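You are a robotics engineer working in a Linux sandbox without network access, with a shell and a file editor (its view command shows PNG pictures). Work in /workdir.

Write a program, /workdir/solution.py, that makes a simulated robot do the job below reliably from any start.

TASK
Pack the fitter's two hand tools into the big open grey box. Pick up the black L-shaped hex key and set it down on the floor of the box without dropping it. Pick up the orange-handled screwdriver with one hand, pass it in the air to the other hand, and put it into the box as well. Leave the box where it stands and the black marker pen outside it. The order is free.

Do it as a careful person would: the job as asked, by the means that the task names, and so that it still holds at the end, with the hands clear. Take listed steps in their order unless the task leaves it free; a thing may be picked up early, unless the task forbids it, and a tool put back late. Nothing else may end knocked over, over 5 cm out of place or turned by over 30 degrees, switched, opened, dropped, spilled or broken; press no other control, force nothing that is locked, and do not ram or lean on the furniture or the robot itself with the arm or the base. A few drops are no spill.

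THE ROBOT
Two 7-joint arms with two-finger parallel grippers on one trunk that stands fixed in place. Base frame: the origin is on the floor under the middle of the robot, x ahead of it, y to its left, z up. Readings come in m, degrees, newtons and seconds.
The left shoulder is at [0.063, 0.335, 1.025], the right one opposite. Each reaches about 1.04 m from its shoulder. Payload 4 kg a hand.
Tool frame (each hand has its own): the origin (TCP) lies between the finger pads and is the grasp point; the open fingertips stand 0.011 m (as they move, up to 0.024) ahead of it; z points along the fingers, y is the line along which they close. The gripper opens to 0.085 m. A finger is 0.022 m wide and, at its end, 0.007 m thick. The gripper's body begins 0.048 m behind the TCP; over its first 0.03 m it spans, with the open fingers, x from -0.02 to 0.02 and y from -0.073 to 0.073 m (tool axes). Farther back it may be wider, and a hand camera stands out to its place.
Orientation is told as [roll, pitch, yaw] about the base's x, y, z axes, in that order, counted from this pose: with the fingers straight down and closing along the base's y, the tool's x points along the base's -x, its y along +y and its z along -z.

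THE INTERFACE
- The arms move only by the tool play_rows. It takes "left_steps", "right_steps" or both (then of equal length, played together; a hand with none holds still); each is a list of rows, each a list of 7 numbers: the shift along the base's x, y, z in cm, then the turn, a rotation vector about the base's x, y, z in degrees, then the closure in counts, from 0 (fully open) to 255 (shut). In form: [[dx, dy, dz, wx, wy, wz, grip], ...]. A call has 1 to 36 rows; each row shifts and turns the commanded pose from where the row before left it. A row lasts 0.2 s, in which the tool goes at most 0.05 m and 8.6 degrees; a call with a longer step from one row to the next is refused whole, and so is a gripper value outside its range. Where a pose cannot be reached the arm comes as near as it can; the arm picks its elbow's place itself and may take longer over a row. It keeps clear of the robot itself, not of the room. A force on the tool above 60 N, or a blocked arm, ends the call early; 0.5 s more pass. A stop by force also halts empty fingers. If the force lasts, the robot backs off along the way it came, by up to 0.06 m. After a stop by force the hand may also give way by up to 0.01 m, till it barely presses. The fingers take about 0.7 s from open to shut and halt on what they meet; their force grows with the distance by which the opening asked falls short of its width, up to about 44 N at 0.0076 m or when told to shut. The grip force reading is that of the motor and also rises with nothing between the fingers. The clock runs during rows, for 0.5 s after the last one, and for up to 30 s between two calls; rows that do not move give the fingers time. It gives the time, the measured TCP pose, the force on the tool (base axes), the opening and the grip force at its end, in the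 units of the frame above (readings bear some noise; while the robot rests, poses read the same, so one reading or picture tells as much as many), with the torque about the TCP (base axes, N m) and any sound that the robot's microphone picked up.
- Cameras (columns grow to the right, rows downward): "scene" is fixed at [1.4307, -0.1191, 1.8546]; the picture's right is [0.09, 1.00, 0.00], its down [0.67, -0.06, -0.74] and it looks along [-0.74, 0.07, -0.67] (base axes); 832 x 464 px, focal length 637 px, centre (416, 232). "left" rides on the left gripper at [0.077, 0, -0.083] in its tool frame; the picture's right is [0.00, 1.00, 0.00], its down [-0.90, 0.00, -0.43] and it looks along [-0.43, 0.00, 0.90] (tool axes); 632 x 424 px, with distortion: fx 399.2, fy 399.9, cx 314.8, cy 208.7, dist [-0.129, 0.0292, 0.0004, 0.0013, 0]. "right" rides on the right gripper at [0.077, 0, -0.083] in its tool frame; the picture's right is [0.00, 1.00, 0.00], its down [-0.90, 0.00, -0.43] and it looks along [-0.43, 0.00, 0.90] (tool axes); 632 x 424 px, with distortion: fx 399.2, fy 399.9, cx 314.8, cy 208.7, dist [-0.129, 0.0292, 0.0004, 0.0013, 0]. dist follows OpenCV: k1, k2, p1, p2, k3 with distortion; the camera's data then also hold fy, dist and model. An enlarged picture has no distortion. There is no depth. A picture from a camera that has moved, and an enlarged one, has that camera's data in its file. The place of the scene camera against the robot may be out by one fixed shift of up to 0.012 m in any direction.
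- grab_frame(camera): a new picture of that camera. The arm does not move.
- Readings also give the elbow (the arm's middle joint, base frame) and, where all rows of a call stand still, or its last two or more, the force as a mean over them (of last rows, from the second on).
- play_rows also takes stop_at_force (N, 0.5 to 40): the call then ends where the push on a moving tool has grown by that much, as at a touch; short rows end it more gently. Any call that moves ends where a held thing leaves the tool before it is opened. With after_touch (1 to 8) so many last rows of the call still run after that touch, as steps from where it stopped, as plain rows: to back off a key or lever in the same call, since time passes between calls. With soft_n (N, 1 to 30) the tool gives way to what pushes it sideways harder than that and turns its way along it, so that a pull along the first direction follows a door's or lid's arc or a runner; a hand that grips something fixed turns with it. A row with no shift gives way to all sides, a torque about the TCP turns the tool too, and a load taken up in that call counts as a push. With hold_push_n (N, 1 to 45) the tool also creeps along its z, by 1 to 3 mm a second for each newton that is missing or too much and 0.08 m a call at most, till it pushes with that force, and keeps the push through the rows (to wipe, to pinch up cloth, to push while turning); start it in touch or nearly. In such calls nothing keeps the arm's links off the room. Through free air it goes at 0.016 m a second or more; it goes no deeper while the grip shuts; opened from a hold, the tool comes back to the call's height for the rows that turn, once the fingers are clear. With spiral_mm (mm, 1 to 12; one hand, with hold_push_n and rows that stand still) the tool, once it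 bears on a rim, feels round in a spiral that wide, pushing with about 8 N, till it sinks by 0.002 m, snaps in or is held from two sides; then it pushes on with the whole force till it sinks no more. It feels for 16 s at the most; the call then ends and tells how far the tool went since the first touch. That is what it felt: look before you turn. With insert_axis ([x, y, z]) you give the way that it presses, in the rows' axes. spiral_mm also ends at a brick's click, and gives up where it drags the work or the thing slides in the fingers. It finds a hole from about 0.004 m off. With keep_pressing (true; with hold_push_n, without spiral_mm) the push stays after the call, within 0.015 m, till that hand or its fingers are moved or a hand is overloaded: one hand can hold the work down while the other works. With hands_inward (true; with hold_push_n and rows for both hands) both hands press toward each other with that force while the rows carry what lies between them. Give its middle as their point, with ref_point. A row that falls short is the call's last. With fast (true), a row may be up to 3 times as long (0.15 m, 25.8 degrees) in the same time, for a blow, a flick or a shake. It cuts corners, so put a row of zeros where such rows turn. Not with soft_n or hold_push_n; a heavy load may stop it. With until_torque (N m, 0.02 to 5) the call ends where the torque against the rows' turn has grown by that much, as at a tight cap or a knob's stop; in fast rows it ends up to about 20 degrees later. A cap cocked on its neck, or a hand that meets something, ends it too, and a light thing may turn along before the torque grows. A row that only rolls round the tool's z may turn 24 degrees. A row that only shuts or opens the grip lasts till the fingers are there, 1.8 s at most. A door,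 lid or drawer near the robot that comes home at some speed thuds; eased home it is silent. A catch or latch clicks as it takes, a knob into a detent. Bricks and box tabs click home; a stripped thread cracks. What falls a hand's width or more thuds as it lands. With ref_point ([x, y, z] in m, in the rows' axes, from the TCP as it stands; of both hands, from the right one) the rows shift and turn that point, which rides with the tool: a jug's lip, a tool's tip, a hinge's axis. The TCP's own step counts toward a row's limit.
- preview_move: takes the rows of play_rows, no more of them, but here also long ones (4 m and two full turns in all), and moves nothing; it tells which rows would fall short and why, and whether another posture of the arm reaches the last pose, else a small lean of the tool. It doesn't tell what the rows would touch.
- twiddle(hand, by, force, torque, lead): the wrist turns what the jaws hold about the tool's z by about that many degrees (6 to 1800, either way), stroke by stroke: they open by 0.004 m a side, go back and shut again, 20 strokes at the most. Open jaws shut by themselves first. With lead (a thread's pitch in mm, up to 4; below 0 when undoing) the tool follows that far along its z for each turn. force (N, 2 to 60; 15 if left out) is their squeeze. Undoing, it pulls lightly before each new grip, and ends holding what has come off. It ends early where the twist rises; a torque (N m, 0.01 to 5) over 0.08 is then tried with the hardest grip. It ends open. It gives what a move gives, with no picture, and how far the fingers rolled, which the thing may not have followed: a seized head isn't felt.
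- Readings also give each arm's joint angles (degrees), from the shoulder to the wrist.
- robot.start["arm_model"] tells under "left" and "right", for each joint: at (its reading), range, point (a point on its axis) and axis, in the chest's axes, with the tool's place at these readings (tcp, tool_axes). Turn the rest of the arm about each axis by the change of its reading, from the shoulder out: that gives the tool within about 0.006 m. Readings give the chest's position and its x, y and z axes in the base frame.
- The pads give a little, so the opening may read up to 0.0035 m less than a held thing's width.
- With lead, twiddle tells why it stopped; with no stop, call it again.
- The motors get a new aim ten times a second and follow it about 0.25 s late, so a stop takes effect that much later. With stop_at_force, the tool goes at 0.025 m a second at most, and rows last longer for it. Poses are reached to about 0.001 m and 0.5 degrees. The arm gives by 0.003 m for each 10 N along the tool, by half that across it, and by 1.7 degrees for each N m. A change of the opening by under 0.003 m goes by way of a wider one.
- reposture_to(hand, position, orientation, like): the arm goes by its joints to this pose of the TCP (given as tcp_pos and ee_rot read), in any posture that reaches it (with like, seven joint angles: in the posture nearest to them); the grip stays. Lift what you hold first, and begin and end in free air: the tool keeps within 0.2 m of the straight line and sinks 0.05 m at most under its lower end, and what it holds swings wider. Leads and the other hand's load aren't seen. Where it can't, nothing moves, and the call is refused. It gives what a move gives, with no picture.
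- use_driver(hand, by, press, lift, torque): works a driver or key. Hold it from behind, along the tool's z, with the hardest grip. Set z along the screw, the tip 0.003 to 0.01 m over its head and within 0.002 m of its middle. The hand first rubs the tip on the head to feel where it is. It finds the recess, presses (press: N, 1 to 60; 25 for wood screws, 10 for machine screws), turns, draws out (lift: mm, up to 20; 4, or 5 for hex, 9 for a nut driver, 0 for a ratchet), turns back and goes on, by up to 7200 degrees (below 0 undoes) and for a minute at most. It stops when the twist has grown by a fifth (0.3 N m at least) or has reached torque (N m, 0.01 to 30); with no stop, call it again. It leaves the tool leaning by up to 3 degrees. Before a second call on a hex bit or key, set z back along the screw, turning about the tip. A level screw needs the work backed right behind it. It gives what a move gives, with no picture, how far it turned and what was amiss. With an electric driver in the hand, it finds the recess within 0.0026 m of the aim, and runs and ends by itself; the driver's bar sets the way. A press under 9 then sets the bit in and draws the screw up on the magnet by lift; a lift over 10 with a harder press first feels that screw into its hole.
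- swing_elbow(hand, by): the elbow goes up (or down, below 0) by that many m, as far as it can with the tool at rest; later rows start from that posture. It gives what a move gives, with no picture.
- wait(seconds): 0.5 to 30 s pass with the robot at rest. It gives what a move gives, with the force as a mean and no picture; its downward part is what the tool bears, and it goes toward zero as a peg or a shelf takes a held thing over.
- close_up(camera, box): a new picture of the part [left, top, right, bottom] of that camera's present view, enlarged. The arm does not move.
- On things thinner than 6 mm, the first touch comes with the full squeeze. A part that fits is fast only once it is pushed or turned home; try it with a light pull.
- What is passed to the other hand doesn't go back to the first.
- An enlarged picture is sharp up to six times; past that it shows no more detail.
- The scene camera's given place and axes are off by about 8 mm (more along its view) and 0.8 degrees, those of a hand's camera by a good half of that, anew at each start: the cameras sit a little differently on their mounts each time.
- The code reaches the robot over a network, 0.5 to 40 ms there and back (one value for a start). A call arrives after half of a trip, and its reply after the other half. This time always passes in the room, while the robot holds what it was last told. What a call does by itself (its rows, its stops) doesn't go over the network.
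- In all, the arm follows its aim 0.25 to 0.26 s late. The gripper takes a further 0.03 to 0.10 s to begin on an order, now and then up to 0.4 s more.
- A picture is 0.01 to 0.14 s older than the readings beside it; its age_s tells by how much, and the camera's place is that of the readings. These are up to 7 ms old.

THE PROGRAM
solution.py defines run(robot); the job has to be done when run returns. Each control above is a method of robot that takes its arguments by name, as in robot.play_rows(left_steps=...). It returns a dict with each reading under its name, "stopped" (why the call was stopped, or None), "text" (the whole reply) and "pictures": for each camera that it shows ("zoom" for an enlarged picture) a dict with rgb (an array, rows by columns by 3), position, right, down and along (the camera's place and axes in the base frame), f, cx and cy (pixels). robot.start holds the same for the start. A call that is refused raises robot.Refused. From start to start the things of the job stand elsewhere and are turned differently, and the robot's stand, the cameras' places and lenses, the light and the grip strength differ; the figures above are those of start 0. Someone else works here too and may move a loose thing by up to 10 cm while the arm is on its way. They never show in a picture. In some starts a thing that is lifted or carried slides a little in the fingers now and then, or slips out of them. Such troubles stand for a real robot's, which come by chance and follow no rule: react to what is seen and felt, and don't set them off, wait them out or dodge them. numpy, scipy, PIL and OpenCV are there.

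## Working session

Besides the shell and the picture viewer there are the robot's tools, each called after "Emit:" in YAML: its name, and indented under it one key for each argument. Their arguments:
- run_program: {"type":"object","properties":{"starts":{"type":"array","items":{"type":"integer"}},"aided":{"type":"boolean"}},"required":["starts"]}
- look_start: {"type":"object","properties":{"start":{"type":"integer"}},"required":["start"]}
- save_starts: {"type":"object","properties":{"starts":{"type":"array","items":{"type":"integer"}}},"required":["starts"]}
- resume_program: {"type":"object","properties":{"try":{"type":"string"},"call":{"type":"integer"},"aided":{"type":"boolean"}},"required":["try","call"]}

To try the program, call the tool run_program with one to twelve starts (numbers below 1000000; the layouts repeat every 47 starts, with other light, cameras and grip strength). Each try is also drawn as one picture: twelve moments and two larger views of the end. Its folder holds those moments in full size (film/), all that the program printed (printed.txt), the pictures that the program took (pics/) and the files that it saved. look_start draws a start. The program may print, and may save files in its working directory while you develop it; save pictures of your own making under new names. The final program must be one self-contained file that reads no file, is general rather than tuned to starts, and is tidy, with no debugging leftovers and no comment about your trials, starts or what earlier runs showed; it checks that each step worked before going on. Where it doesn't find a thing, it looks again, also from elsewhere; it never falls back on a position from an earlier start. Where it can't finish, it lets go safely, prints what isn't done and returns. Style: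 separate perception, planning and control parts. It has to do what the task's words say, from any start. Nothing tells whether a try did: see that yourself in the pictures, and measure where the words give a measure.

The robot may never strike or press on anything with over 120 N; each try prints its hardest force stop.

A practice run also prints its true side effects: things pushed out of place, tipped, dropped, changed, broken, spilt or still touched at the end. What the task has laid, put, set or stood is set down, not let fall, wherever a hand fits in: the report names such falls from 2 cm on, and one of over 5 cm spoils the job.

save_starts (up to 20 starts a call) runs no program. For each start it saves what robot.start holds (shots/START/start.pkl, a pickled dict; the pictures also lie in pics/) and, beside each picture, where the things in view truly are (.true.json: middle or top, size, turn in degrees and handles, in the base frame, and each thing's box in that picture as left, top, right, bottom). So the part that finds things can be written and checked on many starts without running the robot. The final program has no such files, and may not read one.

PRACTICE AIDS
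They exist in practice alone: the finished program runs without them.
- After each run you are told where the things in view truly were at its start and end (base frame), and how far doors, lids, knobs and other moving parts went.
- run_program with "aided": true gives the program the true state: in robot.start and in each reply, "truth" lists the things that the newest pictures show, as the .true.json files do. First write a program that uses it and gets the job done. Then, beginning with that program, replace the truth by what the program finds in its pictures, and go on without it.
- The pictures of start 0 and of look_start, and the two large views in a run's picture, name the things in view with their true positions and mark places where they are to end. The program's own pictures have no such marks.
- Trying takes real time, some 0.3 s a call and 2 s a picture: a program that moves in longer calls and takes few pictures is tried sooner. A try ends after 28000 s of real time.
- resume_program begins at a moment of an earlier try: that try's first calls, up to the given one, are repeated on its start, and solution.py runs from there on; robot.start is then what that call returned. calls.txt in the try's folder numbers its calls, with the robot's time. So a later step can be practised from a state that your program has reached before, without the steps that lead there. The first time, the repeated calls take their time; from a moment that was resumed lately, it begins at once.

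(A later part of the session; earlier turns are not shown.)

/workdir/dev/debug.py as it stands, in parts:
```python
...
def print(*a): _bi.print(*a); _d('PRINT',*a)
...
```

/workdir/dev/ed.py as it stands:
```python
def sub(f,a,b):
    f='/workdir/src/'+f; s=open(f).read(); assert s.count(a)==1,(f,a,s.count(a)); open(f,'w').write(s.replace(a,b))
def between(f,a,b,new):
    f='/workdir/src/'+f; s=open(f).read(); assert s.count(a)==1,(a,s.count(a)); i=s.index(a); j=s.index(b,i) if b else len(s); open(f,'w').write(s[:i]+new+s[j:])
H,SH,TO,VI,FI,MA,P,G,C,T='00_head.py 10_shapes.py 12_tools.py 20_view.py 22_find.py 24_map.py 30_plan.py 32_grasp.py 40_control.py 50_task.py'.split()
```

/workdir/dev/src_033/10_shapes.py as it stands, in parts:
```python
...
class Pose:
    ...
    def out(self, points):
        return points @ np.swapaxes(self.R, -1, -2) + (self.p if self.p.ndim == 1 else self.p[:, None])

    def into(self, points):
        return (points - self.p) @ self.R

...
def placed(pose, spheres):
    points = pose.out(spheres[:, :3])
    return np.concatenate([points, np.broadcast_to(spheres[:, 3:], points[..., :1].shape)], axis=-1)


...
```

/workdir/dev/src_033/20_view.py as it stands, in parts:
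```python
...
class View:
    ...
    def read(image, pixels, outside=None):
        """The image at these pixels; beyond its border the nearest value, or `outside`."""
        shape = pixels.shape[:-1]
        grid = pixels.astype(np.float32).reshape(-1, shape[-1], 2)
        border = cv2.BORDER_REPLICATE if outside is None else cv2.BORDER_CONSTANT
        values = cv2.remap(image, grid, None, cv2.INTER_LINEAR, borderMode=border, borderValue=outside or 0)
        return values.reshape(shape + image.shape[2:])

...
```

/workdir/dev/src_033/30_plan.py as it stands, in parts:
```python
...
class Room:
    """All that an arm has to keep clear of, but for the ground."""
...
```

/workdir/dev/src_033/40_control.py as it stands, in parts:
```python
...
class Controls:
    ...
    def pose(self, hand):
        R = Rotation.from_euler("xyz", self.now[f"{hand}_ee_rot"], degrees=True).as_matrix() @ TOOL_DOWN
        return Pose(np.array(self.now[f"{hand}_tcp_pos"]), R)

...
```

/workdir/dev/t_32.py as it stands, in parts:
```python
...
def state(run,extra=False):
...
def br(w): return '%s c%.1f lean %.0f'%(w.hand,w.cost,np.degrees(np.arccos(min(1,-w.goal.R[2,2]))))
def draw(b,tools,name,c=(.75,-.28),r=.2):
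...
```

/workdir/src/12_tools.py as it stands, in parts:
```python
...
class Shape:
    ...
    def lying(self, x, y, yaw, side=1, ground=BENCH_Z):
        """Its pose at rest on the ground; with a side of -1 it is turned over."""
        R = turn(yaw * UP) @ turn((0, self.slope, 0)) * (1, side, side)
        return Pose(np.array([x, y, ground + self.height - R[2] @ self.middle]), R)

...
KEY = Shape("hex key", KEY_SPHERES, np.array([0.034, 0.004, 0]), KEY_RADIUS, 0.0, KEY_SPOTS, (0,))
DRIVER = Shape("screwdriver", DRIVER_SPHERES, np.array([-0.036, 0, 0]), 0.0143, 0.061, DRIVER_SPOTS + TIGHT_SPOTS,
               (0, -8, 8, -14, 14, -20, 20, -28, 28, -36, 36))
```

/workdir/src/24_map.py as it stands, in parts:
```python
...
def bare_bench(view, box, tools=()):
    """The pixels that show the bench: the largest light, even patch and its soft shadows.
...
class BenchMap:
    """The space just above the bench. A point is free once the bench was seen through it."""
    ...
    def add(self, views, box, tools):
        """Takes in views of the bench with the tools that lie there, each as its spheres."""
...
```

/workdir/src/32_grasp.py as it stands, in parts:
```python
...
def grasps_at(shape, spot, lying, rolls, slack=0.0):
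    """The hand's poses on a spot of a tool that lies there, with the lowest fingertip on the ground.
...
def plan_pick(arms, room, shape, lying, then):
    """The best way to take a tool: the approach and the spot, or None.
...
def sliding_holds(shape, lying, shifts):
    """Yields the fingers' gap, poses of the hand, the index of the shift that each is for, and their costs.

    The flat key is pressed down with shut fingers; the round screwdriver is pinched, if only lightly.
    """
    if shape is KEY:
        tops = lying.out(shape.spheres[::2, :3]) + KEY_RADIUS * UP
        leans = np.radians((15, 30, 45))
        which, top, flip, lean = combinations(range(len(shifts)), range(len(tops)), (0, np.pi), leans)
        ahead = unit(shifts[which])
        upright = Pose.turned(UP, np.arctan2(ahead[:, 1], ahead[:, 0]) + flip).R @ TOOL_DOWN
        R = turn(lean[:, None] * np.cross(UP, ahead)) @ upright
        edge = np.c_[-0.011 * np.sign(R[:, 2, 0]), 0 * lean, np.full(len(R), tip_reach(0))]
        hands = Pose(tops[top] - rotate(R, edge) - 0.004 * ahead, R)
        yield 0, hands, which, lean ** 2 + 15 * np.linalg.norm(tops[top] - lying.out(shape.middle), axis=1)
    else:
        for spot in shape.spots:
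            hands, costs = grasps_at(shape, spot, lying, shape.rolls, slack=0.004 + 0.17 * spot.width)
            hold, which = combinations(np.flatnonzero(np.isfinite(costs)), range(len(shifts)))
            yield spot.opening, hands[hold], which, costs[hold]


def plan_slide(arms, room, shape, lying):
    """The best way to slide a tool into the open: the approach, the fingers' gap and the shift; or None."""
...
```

```bash
cd /workdir; python dev/sum.py '036_*'; for r in 79 173; do sed -n '/> best_pick screw/,/> pick screw/p' runs/036_start$r/dbg.txt | grep -v "RSS\|grab_frame" | cut -c1-170; done | head -90
```

```text
036_start126: [l0.70/l24/0.036]; pick K; still 0.65/2.1; box 0.96 0.1; put l c0.17 l24; look_behind S; slide S; search S; [r0.12/l8/-0.016]; pick S; still 0.90/0.7; held 0.88/4.1/-1.1; box 0.96 0.2; put l c1.18 l0; box 0.93 0.4
036_start173: [l0.70/l24/0.036]; pick K; still 0.66/1.1; box 0.78 1.0; put l c0.17 l24; look_behind S; !Setback: no way for the fingers to get at the screwdriver.; search S; slide S; search S; [r0.12/l8/-0.016]; pick S; still 0.91/0.8; held 0.89/2.3/0.3; box 0.77 0.3; put l c1.08 l16; box 0.80 2.0
036_start32: [l0.70/l24/0.036]; pick K; still 0.64/0.5; box 0.62 0.2; put l c0.17 l24; look_behind S; slide S; search S; [r0.00/l0/-0.016]; pick S; still 0.90/1.1; held 0.88/1.0/0.0; box 0.61 0.3; put l c1.23 l0; box 0.63 0.3
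036_start79: [l0.70/l24/0.036]; pick K; still 0.65/0.9; box 0.88 1.0; put l c0.17 l24; look_behind S; slide S; search S; [r0.12/l8/-0.016]; pick S; still 0.90/1.0; held 0.89/2.9/1.0; box 0.82 1.8; put l c1.29 l0; box 0.83 1.9
 > best_pick screwdriver
 > look_behind screwdriver
   #41 t113.0 play l n18 f p[0.4213 0.4976 1.1211] gap 0.0851 F[-0.4, 0.6, -0.4] q[-6 11 25 81 -5 89 30] 
   #42 t117.2 play r n17 f p[ 0.7388 -0.2022  1.012 ] gap 0.0853 F[0.2, 1.0, -0.3] q[ 30  39  33  67 -21  54   1] 
   #43 t118.3 swin r n0 f p[ 0.7387 -0.2021  1.0116] gap 0.0853 F[-0.4, 0.6, 0.2] q[ 25  38  23  66 -12  53  -4] 
   #45 t120.2 play r n5 f p[ 0.7414 -0.2579  1.0116] gap 0.0853 F[0.3, 0.8, 0.5] q[ 18  37  21  68 -14  52   3] 
   #47 t122.1 play r n5 f p[ 0.7456 -0.3226  1.0126] gap 0.0853 F[0.1, -0.1, -0.4] q[ 11  36  20  69 -16  51   9] 
   #49 t124.0 play r n5 f p[ 0.743  -0.3767  1.0119] gap 0.0853 F[-0.2, 0.1, 0.3] q[  4  36  18  68 -17  53  15] 
   #51 t127.1 play r n10 f p[ 0.7579 -0.1572  1.0109] gap 0.0853 F[0.4, 0.1, -0.2] q[ 28  43  24  58 -12  58  -9] 
   SEEN screwdriver [0.84, 0.86, 0.87, 0.87, 0.84] S([ 0.7515 -0.2845  0.8121] yaw 86.3 z1 sc 1.45) err mm [ 0.5 -0.5 -2.9] true yaw 87.0 tilt 0
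 > best_pick screwdriver
 > slide screwdriver
   #53 t148.4 play r n8 f p[ 0.7419 -0.2361  0.9597] gap 0.0853 F[-0.3, -0.1, 0.6] q[ 11  38  16  78 -35  41 -14] 
   #54 t150.8 play r n9 f p[ 0.673  -0.3754  0.9172] gap 0.0853 F[-0.4, 0.6, -0.3] q[ -6  32  11 104 -67  25 -19] 
   SEEN screwdriver [0.86] S([ 0.7519 -0.2853  0.8121] yaw 85.6 z1 sc 0.42) err mm [ 0.9 -1.3 -2.9] true yaw 87.0 tilt 0
   #56 t152.9 play r n1 f p[ 0.673  -0.3752  0.9173] gap 0.0409 F[-0.7, 0.9, -1.2] q[ -6  32  11 104 -67  25 -19] 
   #57 t154.0 play r n3 f p[ 0.6735 -0.3736  0.9126] gap 0.0409 F[0.6, 0.0, 0.1] q[ -6  32  10 104 -68  24 -19] 
   #58 t158.1 play r n7 f5 p[ 0.7268 -0.36    0.8412] gap 0.0409 F[0.0, 0.1, -1.2] q[ -7  44   4  97 -77  18 -10] 
   #59 t161.4 play r n12 f3 p[ 0.7322 -0.3576  0.8348] gap 0.0409 F[0.2, 1.0, 0.4] q[ -6  45   4  96 -77  18 -11] stopped in row 12 (right hand): TOUCH;
   #60 t162.3 play r n1 f p[ 0.7321 -0.3581  0.8352] gap 0.0333 F[1.4, -1.3, 1.2] q[ -7  45   4  96 -77  17 -11] 
   #61 t163.5 play r n3 f p[ 0.7312 -0.3566  0.835 ] gap 0.0333 F[-0.1, 0.0, 1.1] q[ -6  45   4  96 -77  17 -11] 
   #62 t168.2 play r n21 f12 p[ 0.686  -0.4348  0.8356] gap 0.0333 F[-0.5, -0.3, -0.8] q[-18  42   2 101 -80  21   2] 
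   #63 t169.1 play r n1 f p[ 0.6864 -0.4348  0.8361] gap 0.0413 F[0.2, -0.2, -0.5] q[-18  42   2 101 -80  21   2] 
   #64 t171.8 play r n11 f p[ 0.6268 -0.4517  0.9161] gap 0.0413 F[0.8, 0.1, -0.4] q[-19  29   8 108 -68  29  -8] 
 > search screwdriver
   #65 t174.2 play r n8 f p[ 0.6577 -0.4076  1.0013] gap 0.0413 F[0.1, 0.5, -0.1] q[-12  26  10  94 -44  42  -7] 
   #66 t176.9 play r n10 f p[ 0.668  -0.3965  1.1116] gap 0.0413 F[0.6, -0.4, -0.3] q[ -1  23  11  70 -10  62  13] 
   #67 t178.2 play r n1 f p[ 0.6681 -0.3964  1.1113] gap 0.0853 F[0.2, 0.4, 0.1] q[ -1  23  11  70 -10  62  13] 
   SEEN screwdriver [0.87] S([ 0.7063 -0.3613  0.8121] yaw 85.4 z1 sc 0.43) err mm [ 0.3 -0.3 -2.9] true yaw 86.0 tilt 0
   SEEN screwdriver [0.87] S([ 0.7063 -0.3613  0.8121] yaw 85.4 z1 sc 0.43) err mm [ 0.3 -0.3 -2.9] true yaw 86.0 tilt 0
 > best_pick screwdriver
 < best_pick A(right c0.12 [ 0.7033 -0.377   0.8258] lean 8 q[-4 43  0 65  0 64 90]) (-0.016, 0, 0) 0.1s 
 > pick screwdriver
 > best_pick screwdriver
 > look_behind screwdriver
   #40 t114.3 play l n18 f p[0.4197 0.5018 1.1191] gap 0.0854 F[-0.5, -0.1, 0.0] q[-13  11  16  81  -3  88  29] 
   #41 t118.5 play r n16 f p[ 0.7401 -0.231   1.0119] gap 0.0852 F[0.1, -0.7, -0.3] q[ 31  40  41  68 -29  55   9] 
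   #42 t119.9 swin r n0 f p[ 0.7401 -0.2317  1.0119] gap 0.0852 F[-0.3, -0.3, 0.2] q[ 21  37  22  68 -12  52  -1] 
   #44 t122.2 play r n6 f p[ 0.7391 -0.3129  1.0125] gap 0.0852 F[-0.1, -0.1, 0.2] q[ 11  36  18  70 -15  52   8] 
   #46 t124.8 play r n7 f p[ 0.7502 -0.1801  1.0104] gap 0.0852 F[0.4, -0.2, -0.4] q[ 25  40  22  62 -10  55  -8] 
   #48 t127.5 play r n9 f p[ 0.7433 -0.3707  1.0123] gap 0.0852 F[-0.1, -0.7, 0.5] q[  4  36  15  69 -16  51  13] 
   SEEN screwdriver [0.85, 0.86, 0.85, 0.86] S([ 0.7511 -0.2861  0.8121] yaw 86.3 z1 sc 1.20) err mm [ 0.1 -2.1 -2.9] true yaw 87.0 tilt 0
 > best_pick screwdriver
 PRINT Setback: no way for the fingers to get at the screwdriver.
 > search screwdriver
   #50 t147.3 play r n7 f p[ 0.7154 -0.3228  1.113 ] gap 0.0852 F[-0.7, 0.7, 0.8] q[ 10  30  17  61 -11  65   6] 
   SEEN screwdriver [0.86] S([ 0.7514 -0.2862  0.8121] yaw 86.2 z1 sc 0.17) err mm [ 0.4 -2.2 -2.9] true yaw 87.0 tilt 0
   #52 t151.2 play r n10 f p[ 0.7256 -0.2992  1.1112] gap 0.0852 F[0.2, 0.3, -0.6] q[ 24  42  35  42  -5  83 -46] 
   #53 t152.6 swin r n0 f p[ 0.7249 -0.2986  1.1122] gap 0.0852 F[-0.4, 0.4, 0.2] q[ 19  41  20  41   7  84 -50] 
   SEEN screwdriver [0.86, 0.86] S([ 0.7499 -0.2855  0.8121] yaw 86.3 z1 sc 0.28) err mm [-1.1 -1.5 -2.9] true yaw 87.0 tilt 0
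   SEEN screwdriver [0.86, 0.86] S([ 0.7499 -0.2855  0.8121] yaw 86.3 z1 sc 0.28) err mm [-1.1 -1.5 -2.9] true yaw 87.0 tilt 0
 > best_pick screwdriver
 > slide screwdriver
   #55 t168.8 play r n7 f p[ 0.7217 -0.3013  1.0034] gap 0.0852 F[-0.9, 0.1, 1.2] q[  1  34   7  72 -20  52 -44] 
   #56 t170.9 play r n7 f p[ 0.6706 -0.375   0.9148] gap 0.0852 F[-0.3, -0.1, -0.5] q[-19  32  -8 104 -50  17 -32] 
   SEEN screwdriver [0.86] S([ 0.7508 -0.2857  0.8121] yaw 85.9 z1 sc 0.42) err mm [-0.2 -1.7 -2.9] true yaw 87.0 tilt 0
   #58 t173.4 play r n1 f p[ 0.6713 -0.3757  0.9142] gap 0.0411 F[0.3, -0.7, 1.2] q[-19  32  -8 104 -50  17 -32] 
   #59 t174.5 play r n3 f p[ 0.6728 -0.3759  0.9154] gap 0.0411 F[-0.8, 0.4, 0.1] q[-18  32  -8 103 -50  18 -32] 
   #60 t178.8 play r n7 f5 p[ 0.7265 -0.3597  0.8415] gap 0.0411 F[0.7, -0.1, 0.2] q[-18  45 -13  96 -52   8 -29] 
   #61 t181.4 play r n12 f3 p[ 0.7313 -0.3582  0.8347] gap 0.0411 F[-1.6, 0.5, 0.9] q[-18  46 -14  96 -53   8 -29] stopped in row 11 (right hand): TOUCH;
   #62 t182.4 play r n1 f p[ 0.7311 -0.3592  0.8351] gap 0.0328 F[0.9, -2.1, 1.7] q[-19  46 -15  96 -53   8 -28] 
   #63 t183.5 play r n3 f p[ 0.7306 -0.3582  0.8365] gap 0.0328 F[-0.5, -0.4, -0.8] q[-18  46 -14  96 -52   8 -28] 
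   #64 t188.2 play r n21 f12 p[ 0.685  -0.4362  0.8366] gap 0.0328 F[-0.2, 0.0, -0.5] q[-35  45 -23 101 -50   8 -19] 
   #65 t189.2 play r n1 f p[ 0.6851 -0.4361  0.8368] gap 0.0409 F[-0.1, -0.7, 1.2] q[-34  45 -23 101 -50   8 -19] 
   #66 t191.9 play r n11 f p[ 0.627  -0.4526  0.9148] gap 0.0409 F[0.4, -0.7, -0.6] q[-38  31 -18 107 -48  19 -23] 
 > search screwdriver
   #67 t194.6 play r n9 f p[ 0.6699 -0.3992  1.0015] gap 0.0409 F[0.2, 0.8, -0.5] q[-27  28 -14  90 -23  38 -11] 
   #68 t196.9 play r n8 f p[ 0.6681 -0.3986  1.1121] gap 0.0409 F[0.6, 0.4, -0.4] q[-16  24 -12  70   3  61   5] 
   #69 t198.0 play r n1 f p[ 0.6681 -0.3987  1.1119] gap 0.0853 F[0.0, -0.2, 0.0] q[-16  24 -12  70   3  61   5] 
   SEEN screwdriver [0.87] S([ 0.7047 -0.3633  0.8121] yaw 85.5 z1 sc 0.43) err mm [-0.3 -2.3 -2.9] true yaw 86.0 tilt 0
   SEEN screwdriver [0.87] S([ 0.7047 -0.3633  0.8121] yaw 85.5 z1 sc 0.43) err mm [-0.3 -2.3 -2.9] true yaw 86.0 tilt 0
 > best_pick screwdriver
 < best_pick A(right c0.12 [ 0.7016 -0.3791  0.8258] lean 8 q[-4 43  0 65  0 63 90]) (-0.016, 0, 0) 0.1s 
 > pick screwdriver
```

```bash
cd /workdir; cat > /tmp/t.py <<'E'
exec(open('/workdir/dev/t_32.py').read().split("if __name__")[0])
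import sys
s,L,V,box,arms,views,D,K,b=state(sys.argv[1])
pk=[v for n,c,v,st,_ in V if st[:1]==['look_behind']]
sp=[placed(D.pose,DRIVER.spheres)]
b.add(pk,box,sp)
draw(b,sp,'/tmp/map32.png',r=.15)
ims=[]
for v in pk[:4]:
    m=bare_bench(v,box,sp); im=v.rgb.copy(); im[m]=im[m]*.6+np.array([0,100,0]); ims.append(im[...,::-1].astype(np.uint8)); print(v.pose.p)
while len(ims)<4: ims.append(ims[0]*0)
M=cv2.imread('/tmp/map32.png'); I=np.vstack([np.hstack(ims[:2]),np.hstack(ims[2:])]); M=cv2.resize(M,(I.shape[1],int(M.shape[0]*I.shape[1]/M.shape[1])))
cv2.imwrite('/tmp/v32.png',np.vstack([I,M]))
E
python /tmp/t.py 036_start173
```

```text
[ 0.771 -0.233  1.126]
[ 0.771 -0.317  1.126]
[ 0.782 -0.182  1.125]
[ 0.774 -0.374  1.127]
```

View /tmp/v32.png

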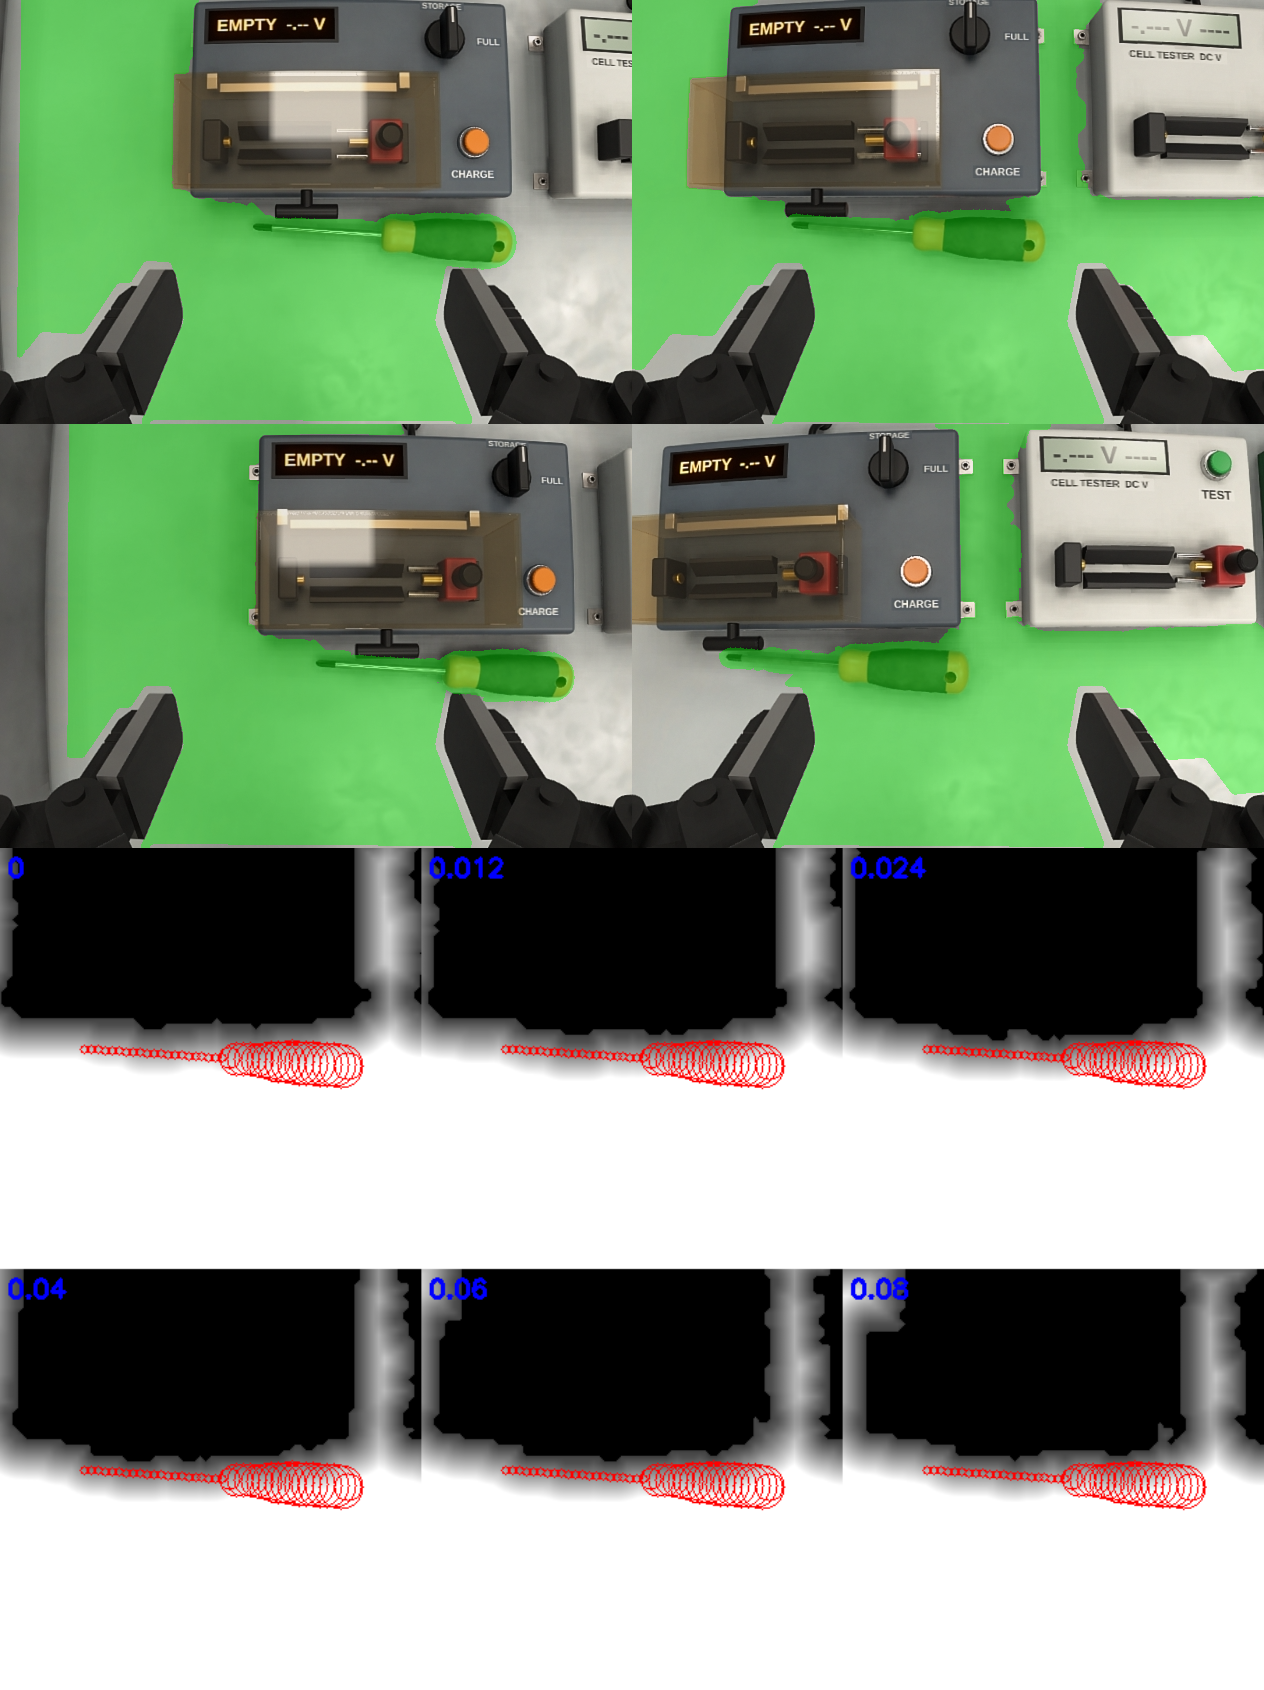

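```bash
cd /workdir; cat > /tmp/e3.py <<'E'
exec(open('/workdir/dev/ed.py').read())
sub(G,'grasps_at(shape, spot, lying, shape.rolls, slack=0.004 + 0.17 * spot.width)','grasps_at(shape, spot, lying, (*shape.rolls, -43, 43), slack=0.004 + 0.2 * spot.width)')
E
python /tmp/e3.py; cat > /tmp/t.py <<'E'
exec(open('/workdir/dev/t_32.py').read().split("if __name__")[0])
import sys,copy
s,L,V,box,arms,views,D,K,b0=state(sys.argv[1])
pk=[v for n,c,v,st,_ in V if st[:1]==['look_behind']]
sp=[placed(D.pose,DRIVER.spheres),placed(K.pose,KEY.spheres)]
for x,y,yaw in eval(sys.argv[2]):
    l=DRIVER.lying(x,y,np.radians(yaw)); b=BenchMap(); b.add(views+pk,box,sp+[placed(l,DRIVER.spheres)]); room=Room(b,box); t=time.time()
    p=plan_pick(arms,room,DRIVER,l,lambda *a:0); q=None if p else plan_slide(arms,room,DRIVER,l)
    print(x,y,yaw,p and ('pick',br(p[0]),p[1].point[0],p[1].opening),q and ('slide',br(q[0]),'roll %.0f'%np.degrees(np.arcsin(q[0].goal.R[2,1])),q[1],q[2],'x %.3f'%l.into(q[0].goal.out(np.array([0,0,.02])))[0]),'%.1fs'%(time.time()-t),flush=True)
E
nproc; (python /tmp/t.py 036_start173 "[(.751,-.284,87),(.758,-.284,90),(.765,-.284,90),(.765,-.284,-90),(.765,-.24,90)]" & python /tmp/t.py 036_start173 "[(.765,-.24,-90),(.76,-.2,-90),(.76,-.42,90),(.755,-.25,80),(.755,-.25,100),(.70,-.22,180),(.68,-.22,0)]"; wait)
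```

```text
2
0.765 -0.24 -90 None ('slide', 'left c11.0 lean 43', 'roll -43', 0.041, array([-0.05,  0.  ,  0.  ]), 'x -0.069') 6.8s
0.751 -0.284 87 None ('slide', 'right c10.2 lean 42', 'roll -36', 0.041, array([-0.047, -0.017,  0.   ]), 'x -0.072') 8.9s
0.758 -0.284 90 None ('slide', 'right c10.6 lean 36', 'roll 36', 0.013000000000000001, array([-0.045,  0.078,  0.   ]), 'x 0.017') 8.3s
0.76 -0.2 -90 None ('slide', 'right c9.2 lean 38', 'roll 36', 0.041, array([-0.05,  0.  ,  0.  ]), 'x -0.070') 20.4s
0.765 -0.284 90 None ('slide', 'right c9.0 lean 38', 'roll 36', 0.041, array([-0.047,  0.017,  0.   ]), 'x -0.068') 7.7s
0.765 -0.284 -90 None ('slide', 'left c11.2 lean 43', 'roll -43', 0.041, array([-0.05,  0.  ,  0.  ]), 'x -0.069') 4.6s
0.76 -0.42 90 None ('slide', 'right c7.5 lean 28', 'roll -28', 0.018, array([-0.047, -0.017,  0.   ]), 'x 0.017') 11.2s
0.765 -0.24 90 None ('slide', 'right c23.6 lean 43', 'roll -43', 0.041, array([-0.045,  0.078,  0.   ]), 'x -0.069') 6.1s
0.755 -0.25 80 None ('slide', 'right c8.8 lean 36', 'roll 36', 0.034, array([-0.045,  0.078,  0.   ]), 'x -0.016') 11.7s
0.755 -0.25 100 None ('slide', 'right c9.7 lean 38', 'roll -36', 0.041, array([-0.05,  0.  ,  0.  ]), 'x -0.070') 8.5s
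0.7 -0.22 180 ('pick', 'right c0.1 lean 12', -0.016, 0.044) None 0.1s
0.68 -0.22 0 ('pick', 'right c0.1 lean 12', -0.016, 0.044) None 0.2s
```

```bash
cd /workdir; cat build.sh; cat > dev/force43.py <<'E'
_ga=grasps_at
def grasps_at(shape, spot, lying, rolls, slack=0.0):
    if slack: 
        h,c=_ga(shape,spot,lying,(-43,43),slack)
        return h,c+(0 if spot.width>.02 else np.inf)
    return _ga(shape,spot,lying,rolls,slack)
E
cat dev/debug.py dev/force43.py > /tmp/d43.py; ./build.sh /tmp/d43.py
```

```text
#!/bin/bash
cd /workdir
python - "$@" <<'P'
import glob,sys,re
parts=[open(f).read().strip('\n') for f in sorted(glob.glob('src/*.py'))]
s='\n\n\n'.join(parts)+'\n'
s=re.sub(r'\n{4,}','\n\n\n',s)
for extra in sys.argv[1:]: s+=open(extra).read()
compile(s,'solution.py','exec'); open('solution.py','w').write(s)
P
```

Emit:
run_program:
  starts: [220,267,165]
  aided: true

```text
start 220: the program ran to its end; ended at 1003 s after 450 calls; force stops 0; side effects: none; picture: runs/037_start220/film.png
truly, at the start (base frame, m): hex key middle [0.566, -0.289, 0.802], turned 154.0 degrees; grey tote middle [0.8, 0.188, 0.89], turned 0.0 degrees; cross screwdriver middle [0.751, -0.284, 0.815], turned 87.0 degrees
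truly, at the end (base frame, m): hex key middle [0.812, 0.177, 0.806], turned -180.0 degrees; grey tote middle [0.8, 0.188, 0.89], turned 0.0 degrees; cross screwdriver middle [0.751, -0.284, 0.815], turned 87.0 degrees
truly, parts that move: orange charge button slides from 0 (shut) to 3 (open) mm: -0 at the start, -0 to -0 on the way, -0 at the end; red charger probe slides from 0 (shut) to 13 (open) mm: 0 at the start, 0 to 0 on the way, 0 at the end; amber charger hood turns from 0 (shut) to 80 (open) degrees: -0 at the start, -0 to -0 on the way, -0 at the end; black charge dial turns from 0 (shut) to 90 (open) degrees: 0 at the start, 0 to 0 on the way, 0 at the end; tester contact pin slides from 0 (shut) to 4 (open) mm: -0 at the start, -0 to -0 on the way, -0 at the end; red tester probe slides from 0 (shut) to 13 (open) mm: 0 at the start, 0 to 0 on the way, 0 at the end; charger contact pin slides from 0 (shut) to 4 (open) mm: -0 at the start, -0 to -0 on the way, -0 at the end; green test button slides from 0 (shut) to 3 (open) mm: -0 at the start, -0 to -0 on the way, -0 at the end
Setback: the hex key isn't between the fingers.
Setback: no way for the fingers to get at the screwdriver.
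Setback: no way for the fingers to get at the screwdriver.
Setback: no way for the fingers to get at the screwdriver.
Setback: no way for the fingers to get at the screwdriver.
Setback: no way for the fingers to get at the screwdriver.
Setback: the right hand met something on its way to the screwdriver.
Setback: the right hand met something on its way to the screwdriver.
Setback: the right hand met something on its way to the screwdriver.
Setback: the right hand met something on its way to the screwdriver.
Setback: no way for the fingers to get at the screwdriver.
Setback: no way for the fingers to get at the screwdriver.
Setback: no way for the fingers to get at the screwdriver.
The hex key is packed.
Not done: the screwdriver isn't packed.

start 267: the program ran to its end; ended at 1041 s after 454 calls; force stops 0; side effects: none; picture: runs/037_start267/film.png
truly, at the start (base frame, m): hex key middle [0.566, -0.289, 0.802], turned 154.0 degrees; grey tote middle [0.8, 0.188, 0.89], turned 0.0 degrees; cross screwdriver middle [0.751, -0.284, 0.815], turned 87.0 degrees
truly, at the end (base frame, m): hex key middle [0.807, 0.174, 0.806], turned 165.0 degrees; grey tote middle [0.8, 0.188, 0.89], turned 0.0 degrees; cross screwdriver middle [0.709, 0.181, 0.816], turned -125.0 degrees
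truly, parts that move: orange charge button slides from 0 (shut) to 3 (open) mm: -0 at the start, -0 to -0 on the way, -0 at the end; red charger probe slides from 0 (shut) to 13 (open) mm: 0 at the start, 0 to 0 on the way, 0 at the end; amber charger hood turns from 0 (shut) to 80 (open) degrees: -0 at the start, -0 to -0 on the way, -0 at the end; black charge dial turns from 0 (shut) to 90 (open) degrees: 0 at the start, 0 to 0 on the way, 0 at the end; tester contact pin slides from 0 (shut) to 4 (open) mm: -0 at the start, -0 to -0 on the way, -0 at the end; red tester probe slides from 0 (shut) to 13 (open) mm: 0 at the start, 0 to 0 on the way, 0 at the end; charger contact pin slides from 0 (shut) to 4 (open) mm: -0 at the start, -0 to -0 on the way, -0 at the end; green test button slides from 0 (shut) to 3 (open) mm: -0 at the start, -0 to -0 on the way, -0 at the end
Setback: no way for the fingers to get at the screwdriver.
Setback: no way for the fingers to get at the screwdriver.
Setback: no way for the fingers to get at the screwdriver.
Setback: no way for the fingers to get at the screwdriver.
Setback: no way for the fingers to get at the screwdriver.
Setback: no way for the fingers to get at the screwdriver.
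Setback: no way for the fingers to get at the screwdriver.
Setback: no way for the fingers to get at the screwdriver.
Setback: no way for the fingers to get at the screwdriver.
The hex key is packed.
The screwdriver is packed.

start 165: the program ran to its end; ended at 1005 s after 423 calls; force stops 0; side effects: none; picture: runs/037_start165/film.png
truly, at the start (base frame, m): hex key middle [0.571, -0.299, 0.802], turned -81.0 degrees; grey tote middle [0.692, 0.15, 0.89], turned 0.0 degrees; cross screwdriver middle [0.653, -0.04, 0.815], turned -177.0 degrees
truly, at the end (base frame, m): hex key middle [0.63, 0.126, 0.806], turned -120.0 degrees; grey tote middle [0.692, 0.15, 0.89], turned 0.0 degrees; cross screwdriver middle [0.653, -0.04, 0.815], turned -177.0 degrees
truly, parts that move: amber charger hood turns from 0 (shut) to 80 (open) degrees: -0 at the start, -0 to -0 on the way, -0 at the end; red charger probe slides from 0 (shut) to 13 (open) mm: 0 at the start, 0 to 0 on the way, 0 at the end; orange charge button slides from 0 (shut) to 3 (open) mm: -0 at the start, -0 to -0 on the way, -0 at the end; black charge dial turns from 0 (shut) to 90 (open) degrees: 0 at the start, 0 to 0 on the way, 0 at the end; tester contact pin slides from 0 (shut) to 4 (open) mm: -0 at the start, -0 to -0 on the way, -0 at the end; red tester probe slides from 0 (shut) to 13 (open) mm: 0 at the start, 0 to 0 on the way, 0 at the end; green test button slides from 0 (shut) to 3 (open) mm: -0 at the start, -0 to -0 on the way, -0 at the end; charger contact pin slides from 0 (shut) to 4 (open) mm: -0 at the start, -0 to -0 on the way, -0 at the end
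Setback: no way for the fingers to get at the screwdriver.
Setback: no way for the fingers to get at the screwdriver.
Setback: no way for the fingers to get at the screwdriver.
Setback: no way for the fingers to get at the screwdriver.
Setback: no way for the fingers to get at the screwdriver.
Setback: no way for the fingers to get at the screwdriver.
Setback: no way for the fingers to get at the screwdriver.
Setback: no way for the fingers to get at the screwdriver.
Setback: no way for the fingers to get at the screwdriver.
Setback: no way for the fingers to get at the screwdriver.
Setback: no way for the fingers to get at the screwdriver.
Setback: no way for the fingers to get at the screwdriver.
The hex key is packed.
Not done: the screwdriver isn't packed.
```

```bash
cd /workdir; for r in 220 267; do grep -A16 "> slide" runs/037_start$r/dbg.txt | grep -v "RSS\|grab_frame" | cut -c1-170 | head -48; echo; done
```

```text
 > slide screwdriver
   #386 t885.3 play r n19 f p[ 0.6583 -0.3615  1.0195] gap 0.0849 F[0.0, -0.4, 0.3] q[ 24  20  33 107 -29  15 -41] 
   #387 t886.8 play r n3 f p[ 0.6533 -0.3634  1.0165] gap 0.0849 F[-0.8, -0.5, 1.1] q[ 24  20  34 107 -27  17 -40] 
   #388 t889.1 play r n9 f p[ 0.6624 -0.3914  1.0097] gap 0.0849 F[-0.6, -0.6, -0.4] q[ 21  21  28 108   0  10  -5] 
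   #389 t891.9 play r n9 f p[ 0.6548 -0.4082  0.9878] gap 0.0849 F[1.1, 0.4, -0.4] q[ 18  23  25 109  24  10  21] 
   #390 t894.0 play r n8 f p[ 0.6564 -0.416   0.9686] gap 0.0849 F[1.2, -0.1, -1.3] q[ 19  25  26 111  52   6  49] 
   #391 t895.9 play r n7 f p[ 0.662  -0.4081  0.9556] gap 0.0849 F[0.2, -0.7, 0.6] q[ 22  27  30 112  77   0  72] 
   #392 t898.1 play r n8 f p[ 0.6664 -0.3834  0.9335] gap 0.0849 F[0.7, 0.5, -1.0] q[ 39  38  59 115  73 -23 125] 
   #393 t899.7 swin r n0 f p[ 0.6668 -0.3831  0.9341] gap 0.0849 F[-0.6, -0.3, 0.4] q[ 28  32  40 114  61 -11 142] 
   #394 t902.9 play r n7 f p[ 0.7358 -0.3351  0.9515] gap 0.0849 F[0.3, -0.5, -0.3] q[ 19  34  20 101  71   5 141] 
   #395 t904.8 play r n3 f p[ 0.7165 -0.3492  0.9419] gap 0.0849 F[-0.1, 0.1, -0.8] q[ 34  38  47 107  70 -15 157] 
   #396 t906.3 swin r n0 f p[ 0.7166 -0.3486  0.9423] gap 0.0849 F[0.5, 0.1, -0.1] q[ 28  35  36 107  60  -9 170] 
   #397 t907.9 play r n3 f p[ 0.6914 -0.3543  0.915 ] gap 0.0849 F[0.3, -0.1, -1.2] q[ 26  35  35 109  74  -9 161] 
   #398 t909.4 play r n2 f p[ 0.6581 -0.3699  0.8926] gap 0.0849 F[-0.2, -0.2, -0.8] q[ 15  32  21 111  98  -3 153] 
   #399 t910.9 play r n3 f p[ 0.6591 -0.3469  0.9078] gap 0.0849 F[0.3, 0.2, 0.5] q[-10  30 -13 115 134  12 136] 
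   SEEN screwdriver [0.84] S([ 0.751  -0.2838  0.8121] yaw 85.6 z1 sc 0.40) err mm [-0.   0.2 -2.9] true yaw 87.0 tilt 0
```

```bash
cd /workdir; ls runs/037_start220 | head; grep -n "> slide\|met some\|no way" runs/037_start220/dbg.txt | head -30; grep -A14 "> slide" runs/037_start220/dbg.txt | grep -v "RSS\|grab_frame" | cut -c1-170 | head -32;  grep -A28 "> slide" runs/037_start267/dbg.txt | grep -v "RSS\|grab_frame" | cut -c1-170 | tail -14
```

```text
calls.txt
dbg.txt
film
film.png
log.pkl
pics
printed.txt
solution.py
107: PRINT Setback: no way for the fingers to get at the screwdriver.
119: PRINT Setback: no way for the fingers to get at the screwdriver.
155: PRINT Setback: no way for the fingers to get at the screwdriver.
242: PRINT Setback: no way for the fingers to get at the screwdriver.
293: PRINT Setback: no way for the fingers to get at the screwdriver.
368: PRINT Setback: the right hand met something on its way to the screwdriver.
486: PRINT Setback: the right hand met something on its way to the screwdriver.
509: PRINT Setback: the right hand met something on its way to the screwdriver.
524: PRINT Setback: the right hand met something on its way to the screwdriver.
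610: PRINT Setback: no way for the fingers to get at the screwdriver.
660: PRINT Setback: no way for the fingers to get at the screwdriver.
711: PRINT Setback: no way for the fingers to get at the screwdriver.
   #398 t909.4 play r n2 f p[ 0.6581 -0.3699  0.8926] gap 0.0849 F[-0.2, -0.2, -0.8] q[ 15  32  21 111  98  -3 153] 
   #399 t910.9 play r n3 f p[ 0.6591 -0.3469  0.9078] gap 0.0849 F[0.3, 0.2, 0.5] q[-10  30 -13 115 134  12 136] 
   SEEN screwdriver [0.84] S([ 0.751  -0.2838  0.8121] yaw 85.6 z1 sc 0.40) err mm [-0.   0.2 -2.9] true yaw 87.0 tilt 0
   #401 t913.5 play r n1 f p[ 0.659  -0.3466  0.9075] gap 0.0416 F[-0.2, -0.8, 0.5] q[-10  30 -13 115 135  12 136] 
   #402 t914.6 play r n3 f p[ 0.6598 -0.346   0.9089] gap 0.0416 F[0.4, -1.5, -0.4] q[ -8  30 -11 114 133  11 136] 
   #403 t918.8 play r n7 f5 p[ 0.7218 -0.3512  0.8411] gap 0.0416 F[0.4, 0.1, 0.5] q[-10  44 -14 105 138  16 135] 
   #404 t921.7 play r n12 f3 p[ 0.7278 -0.3515  0.8341] gap 0.0416 F[0.1, 0.7, 0.1] q[-10  45 -15 104 138  16 135] stopped in row 12 (right hand): TOUCH;
   #405 t922.6 play r n1 f p[ 0.728  -0.3518  0.8352] gap 0.0315 F[1.2, -1.0, 1.7] q[-10  45 -14 104 138  16 135] 
   #406 t924.5 play r n3 f p[ 0.7274 -0.3517  0.8361] gap 0.0315 F[0.1, -0.1, -0.1] q[-10  45 -14 104 138  15 135] 
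   #407 t929.9 play r n21 f12 p[ 0.7109 -0.2614  0.8357] gap 0.0315 F[0.9, -0.5, -1.0] q[  4  44  -9 106 127  19 135] 
   #408 t930.8 play r n1 f p[ 0.7109 -0.2616  0.8358] gap 0.0411 F[-0.6, 0.0, 0.0] q[  4  44  -9 106 127  19 135] 
   #409 t933.6 play r n11 f p[ 0.6427 -0.2565  0.9083] gap 0.0411 F[-0.2, 0.3, 0.1] q[ 11  29  -4 116 116  15 140] 
 > search screwdriver
   #410 t936.1 play r n8 f p[ 0.6472 -0.2552  0.9811] gap 0.0411 F[0.5, -0.2, -0.5] q[ 20  22   3 112  80  20 144] 
```

```bash
cd /workdir; sed -n '340,372p;470,526p' runs/037_start220/dbg.txt | grep -v "RSS\|grab_frame" | cut -c1-175
```

```text
   SEEN screwdriver [0.85, 0.86, 0.0, 0.0, 0.0, 0.0, 0.86, 0.83, 0.84, 0.64, 0.0, 0.0, 0.64] S([ 0.8267 -0.3502  0.8121] yaw -33.2 z1 sc 0.05) err mm [ 75.7 -66.2  -2.9] true 
 > best_pick screwdriver
 > look_behind screwdriver
   #209 t480.0 play r n7 f p[ 0.8556 -0.3814  1.0039] gap 0.0851 F[-0.1, 0.1, -0.2] q[  2  50  20  47 -22  53  14] 
   #211 t481.9 play r n5 f p[ 0.8393 -0.3485  1.0116] gap 0.0851 F[0.5, -0.4, 1.0] q[  4  52  21  38 -20  67   9] 
   #213 t484.0 play r n6 f p[ 0.8508 -0.4324  1.0068] gap 0.0851 F[0.2, -0.5, -0.2] q[ -3  50  18  46 -22  54  19] 
   #215 t486.3 play r n7 f p[ 0.8051 -0.3131  1.0139] gap 0.0851 F[0.0, -0.5, -0.4] q[ 10  45  20  51 -17  60   7] 
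   SEEN screwdriver [0.0, 0.81, 0.0, 0.83] S([ 0.7491 -0.285   0.8121] yaw 86.1 z1 sc 0.46) err mm [-1.9 -1.  -2.9] true yaw 87.0 tilt 0
 > best_pick screwdriver
 < best_pick A(right c0.29 [ 0.7444 -0.3537  0.8206] lean 0 q[ -2  62   0  27   0  91 -92]) (-0.069, 0, 0) 0.3s 
 > pick screwdriver
   #217 t498.4 play r n19 f p[ 0.7431 -0.3533  0.919 ] gap 0.0851 F[-0.2, 0.2, -0.2] q[  6  62  36  30 -31  92 -83] 
   SEEN screwdriver [0.9] S([ 0.7497 -0.2835  0.8121] yaw 86.5 z1 sc 0.46) err mm [-1.3  0.5 -2.9] true yaw 87.0 tilt 0
   #219 t500.9 play r n1 f p[ 0.7432 -0.353   0.9194] gap 0.0521 F[0.3, -0.6, 0.2] q[  6  62  36  30 -31  92 -83] 
   #220 t502.0 play r n3 f p[ 0.7451 -0.3527  0.9196] gap 0.0522 F[-0.4, -0.6, -0.3] q[  6  63  36  29 -31  93 -83] 
   #221 t505.6 play r n7 f5 p[ 0.7456 -0.3517  0.8548] gap 0.052 F[-0.9, -0.4, 1.4] q[  7  65  35  37 -31  84 -81] stopped in row 6 (right hand): TOUCH; 
   #222 t507.5 play r n6 f p[ 0.7455 -0.3526  0.9192] gap 0.0521 F[-0.3, -0.1, 0.2] q[  5  63  34  27 -30  94 -83] 
   #223 t508.6 play r n1 f p[ 0.7456 -0.3526  0.9193] gap 0.0854 F[0.1, -0.8, -0.3] q[  5  63  34  27 -30  94 -83] 
   SEEN screwdriver [0.9] S([ 0.7498 -0.283   0.8121] yaw 86.4 z1 sc 0.46) err mm [-1.2  1.  -2.9] true yaw 87.0 tilt 0
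 PRINT Setback: the right hand met something on its way to the screwdriver.
 > locate_box 
   < find_box S([0.8042 0.195  0.8   ] yaw -0.4 z1 sc 0.91) 2.7s err mm [4.2 7.  0. ] true yaw 0.0 tilt 0
   #226 t517.0 play r n16 f p[ 0.4209 -0.4999  1.1206] gap 0.0854 F[-0.7, 0.8, 0.0] q[  17   16   57   81  -13   90 -111] 
   SEEN screwdriver [0.84, 0.84] S([ 0.7495 -0.2859  0.8121] yaw 86.3 z1 sc 0.65) err mm [-1.5 -1.9 -2.9] true yaw 87.0 tilt 0
 > best_pick screwdriver
 < best_pick A(right c0.32 [ 0.7438 -0.3546  0.825 ] lean 8 q[-2 50  0 53  0 70 88]) (-0.069, 0, 0) 0.2s 
 > pick screwdriver
   #296 t666.2 play r n16 f p[ 0.7309 -0.3545  0.9255] gap 0.0854 F[-0.4, -0.4, -0.8] q[-2 50  2 52 -1 71 89] 
   SEEN screwdriver [0.67] S([ 0.7513 -0.2868  0.8121] yaw 86.5 z1 sc 0.26) err mm [ 0.3 -2.8 -2.9] true yaw 87.0 tilt 0
   #298 t668.7 play r n1 f p[ 0.7311 -0.3544  0.9259] gap 0.0521 F[0.1, -1.4, 0.2] q[-2 50  2 52 -1 71 89] 
   #299 t669.8 play r n3 f p[ 0.7325 -0.3545  0.9243] gap 0.0522 F[0.3, 0.1, 0.6] q[-2 50  2 53 -1 70 89] 
   #300 t673.8 play r n7 f5 p[ 0.7404 -0.3561  0.8491] gap 0.0521 F[-1.4, 0.0, -0.2] q[-2 55  1 56 -1 62 89] stopped in row 6 (right hand): TOUCH; 
   #301 t675.6 play r n6 f p[ 0.7322 -0.354   0.9232] gap 0.0524 F[-0.6, -0.7, -0.8] q[-2 50  1 52  0 70 89] 
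   #302 t676.7 play r n1 f p[ 0.7321 -0.354   0.9231] gap 0.0854 F[0.1, 0.7, 0.0] q[-2 50  1 53  0 69 89] 
   SEEN screwdriver [0.67] S([ 0.7511 -0.2865  0.8121] yaw 86.5 z1 sc 0.26) err mm [ 0.1 -2.5 -2.9] true yaw 87.0 tilt 0
 PRINT Setback: the right hand met something on its way to the screwdriver.
 > best_pick screwdriver
 < best_pick A(right c0.97 [ 0.7453 -0.3574  0.8268] lean 14 q[-10  51   0  51 -14  72 -79]) (-0.069, 0, 0) 0.3s 
 > look_behind screwdriver
   #304 t682.4 play r n16 f p[ 0.7659 -0.2511  1.0123] gap 0.0854 F[-0.4, -0.3, -0.3] q[ 17  40  20  61 -13  56   1] 
   SEEN screwdriver [0.83] S([ 0.7494 -0.2867  0.8121] yaw 86.6 z1 sc 0.39) err mm [-1.6 -2.7 -2.9] true yaw 87.0 tilt 0
 > best_pick screwdriver
 < best_pick A(right c0.97 [ 0.7436 -0.3576  0.8268] lean 14 q[-10  51   0  52 -14  71 -79]) (-0.069, 0, 0) 0.4s 
 > pick screwdriver
   #306 t689.3 play r n17 f p[ 0.7274 -0.3787  0.9227] gap 0.0854 F[0.2, 0.8, 0.5] q[  2  52  30  53 -38  76 -67] 
   #307 t690.5 swin r n0 f p[ 0.7279 -0.3781  0.9235] gap 0.0854 F[-0.5, 0.1, 0.0] q[ -2  51  21  53 -30  74 -71] 
   SEEN screwdriver [0.87] S([ 0.7502 -0.2834  0.8121] yaw 86.4 z1 sc 0.43) err mm [-0.8  0.6 -2.9] true yaw 87.0 tilt 0
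   #309 t692.9 play r n1 f p[ 0.728  -0.378   0.9232] gap 0.0522 F[-0.4, 0.2, 0.1] q[ -2  51  21  53 -30  74 -71] 
   #310 t694.0 play r n3 f p[ 0.7292 -0.3744  0.9238] gap 0.0522 F[-0.2, 0.4, -0.5] q[ -2  51  21  53 -30  74 -71] 
   #311 t698.1 play r n7 f5 p[ 0.7409 -0.3562  0.8488] gap 0.052 F[-2.3, 0.9, 2.2] q[  0  56  19  56 -32  66 -70] stopped in row 7 (right hand): TOUCH; 
   #312 t699.9 play r n6 f p[ 0.7289 -0.3769  0.9232] gap 0.0526 F[0.4, -0.6, -0.7] q[ -2  51  20  52 -30  75 -71] 
   #313 t701.0 play r n1 f p[ 0.729  -0.3768  0.9224] gap 0.0851 F[-0.2, 0.0, 0.5] q[ -2  51  20  52 -30  75 -71] 
   SEEN screwdriver [0.88] S([ 0.7499 -0.2835  0.8121] yaw 86.4 z1 sc 0.44) err mm [-1.1  0.5 -2.9] true yaw 87.0 tilt 0
 PRINT Setback: the right hand met something on its way to the screwdriver.
 > best_pick screwdriver
 < best_pick A(right c1.01 [ 0.7455 -0.3535  0.8224] lean 12 q[ -9  63   0  26 -12  92  95]) (-0.069, 0, 0) 0.3s 
 > pick screwdriver
   #315 t709.8 play r n30 f p[ 0.7434 -0.3735  0.9198] gap 0.0851 F[-0.6, 0.2, -0.8] q[-12  64 -13  25   0  92  92] 
   SEEN screwdriver [0.67] S([ 0.7511 -0.286   0.8121] yaw 86.3 z1 sc 0.26) err mm [ 0.1 -2.  -2.9] true yaw 87.0 tilt 0
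   #317 t712.4 play r n1 f p[ 0.7434 -0.3736  0.9202] gap 0.0525 F[0.4, 0.3, 0.2] q[-12  64 -13  26   0  92  92] 
   #318 t713.5 play r n3 f p[ 0.7461 -0.3762  0.9204] gap 0.0525 F[0.1, 0.0, 0.3] q[-12  64 -13  25   0  92  92] 
   #319 t717.2 play r n7 f5 p[ 0.7469 -0.3638  0.8554] gap 0.0525 F[-0.7, 0.0, 1.7] q[-12  65 -13  35   0  81  92] stopped in row 6 (right hand): TOUCH; 
   #320 t718.9 play r n6 f p[ 0.7458 -0.3768  0.9205] gap 0.0525 F[0.0, -0.4, -0.7] q[-12  65 -13  23   0  94  92] 
   #321 t720.0 play r n1 f p[ 0.7458 -0.3768  0.9204] gap 0.0851 F[-0.2, -0.3, 0.3] q[-12  65 -13  23   0  94  92] 
   SEEN screwdriver [0.67] S([ 0.751  -0.2861  0.8121] yaw 86.3 z1 sc 0.26) err mm [ 0.  -2.1 -2.9] true yaw 87.0 tilt 0
 PRINT Setback: the right hand met something on its way to the screwdriver.
 > locate_box 
```

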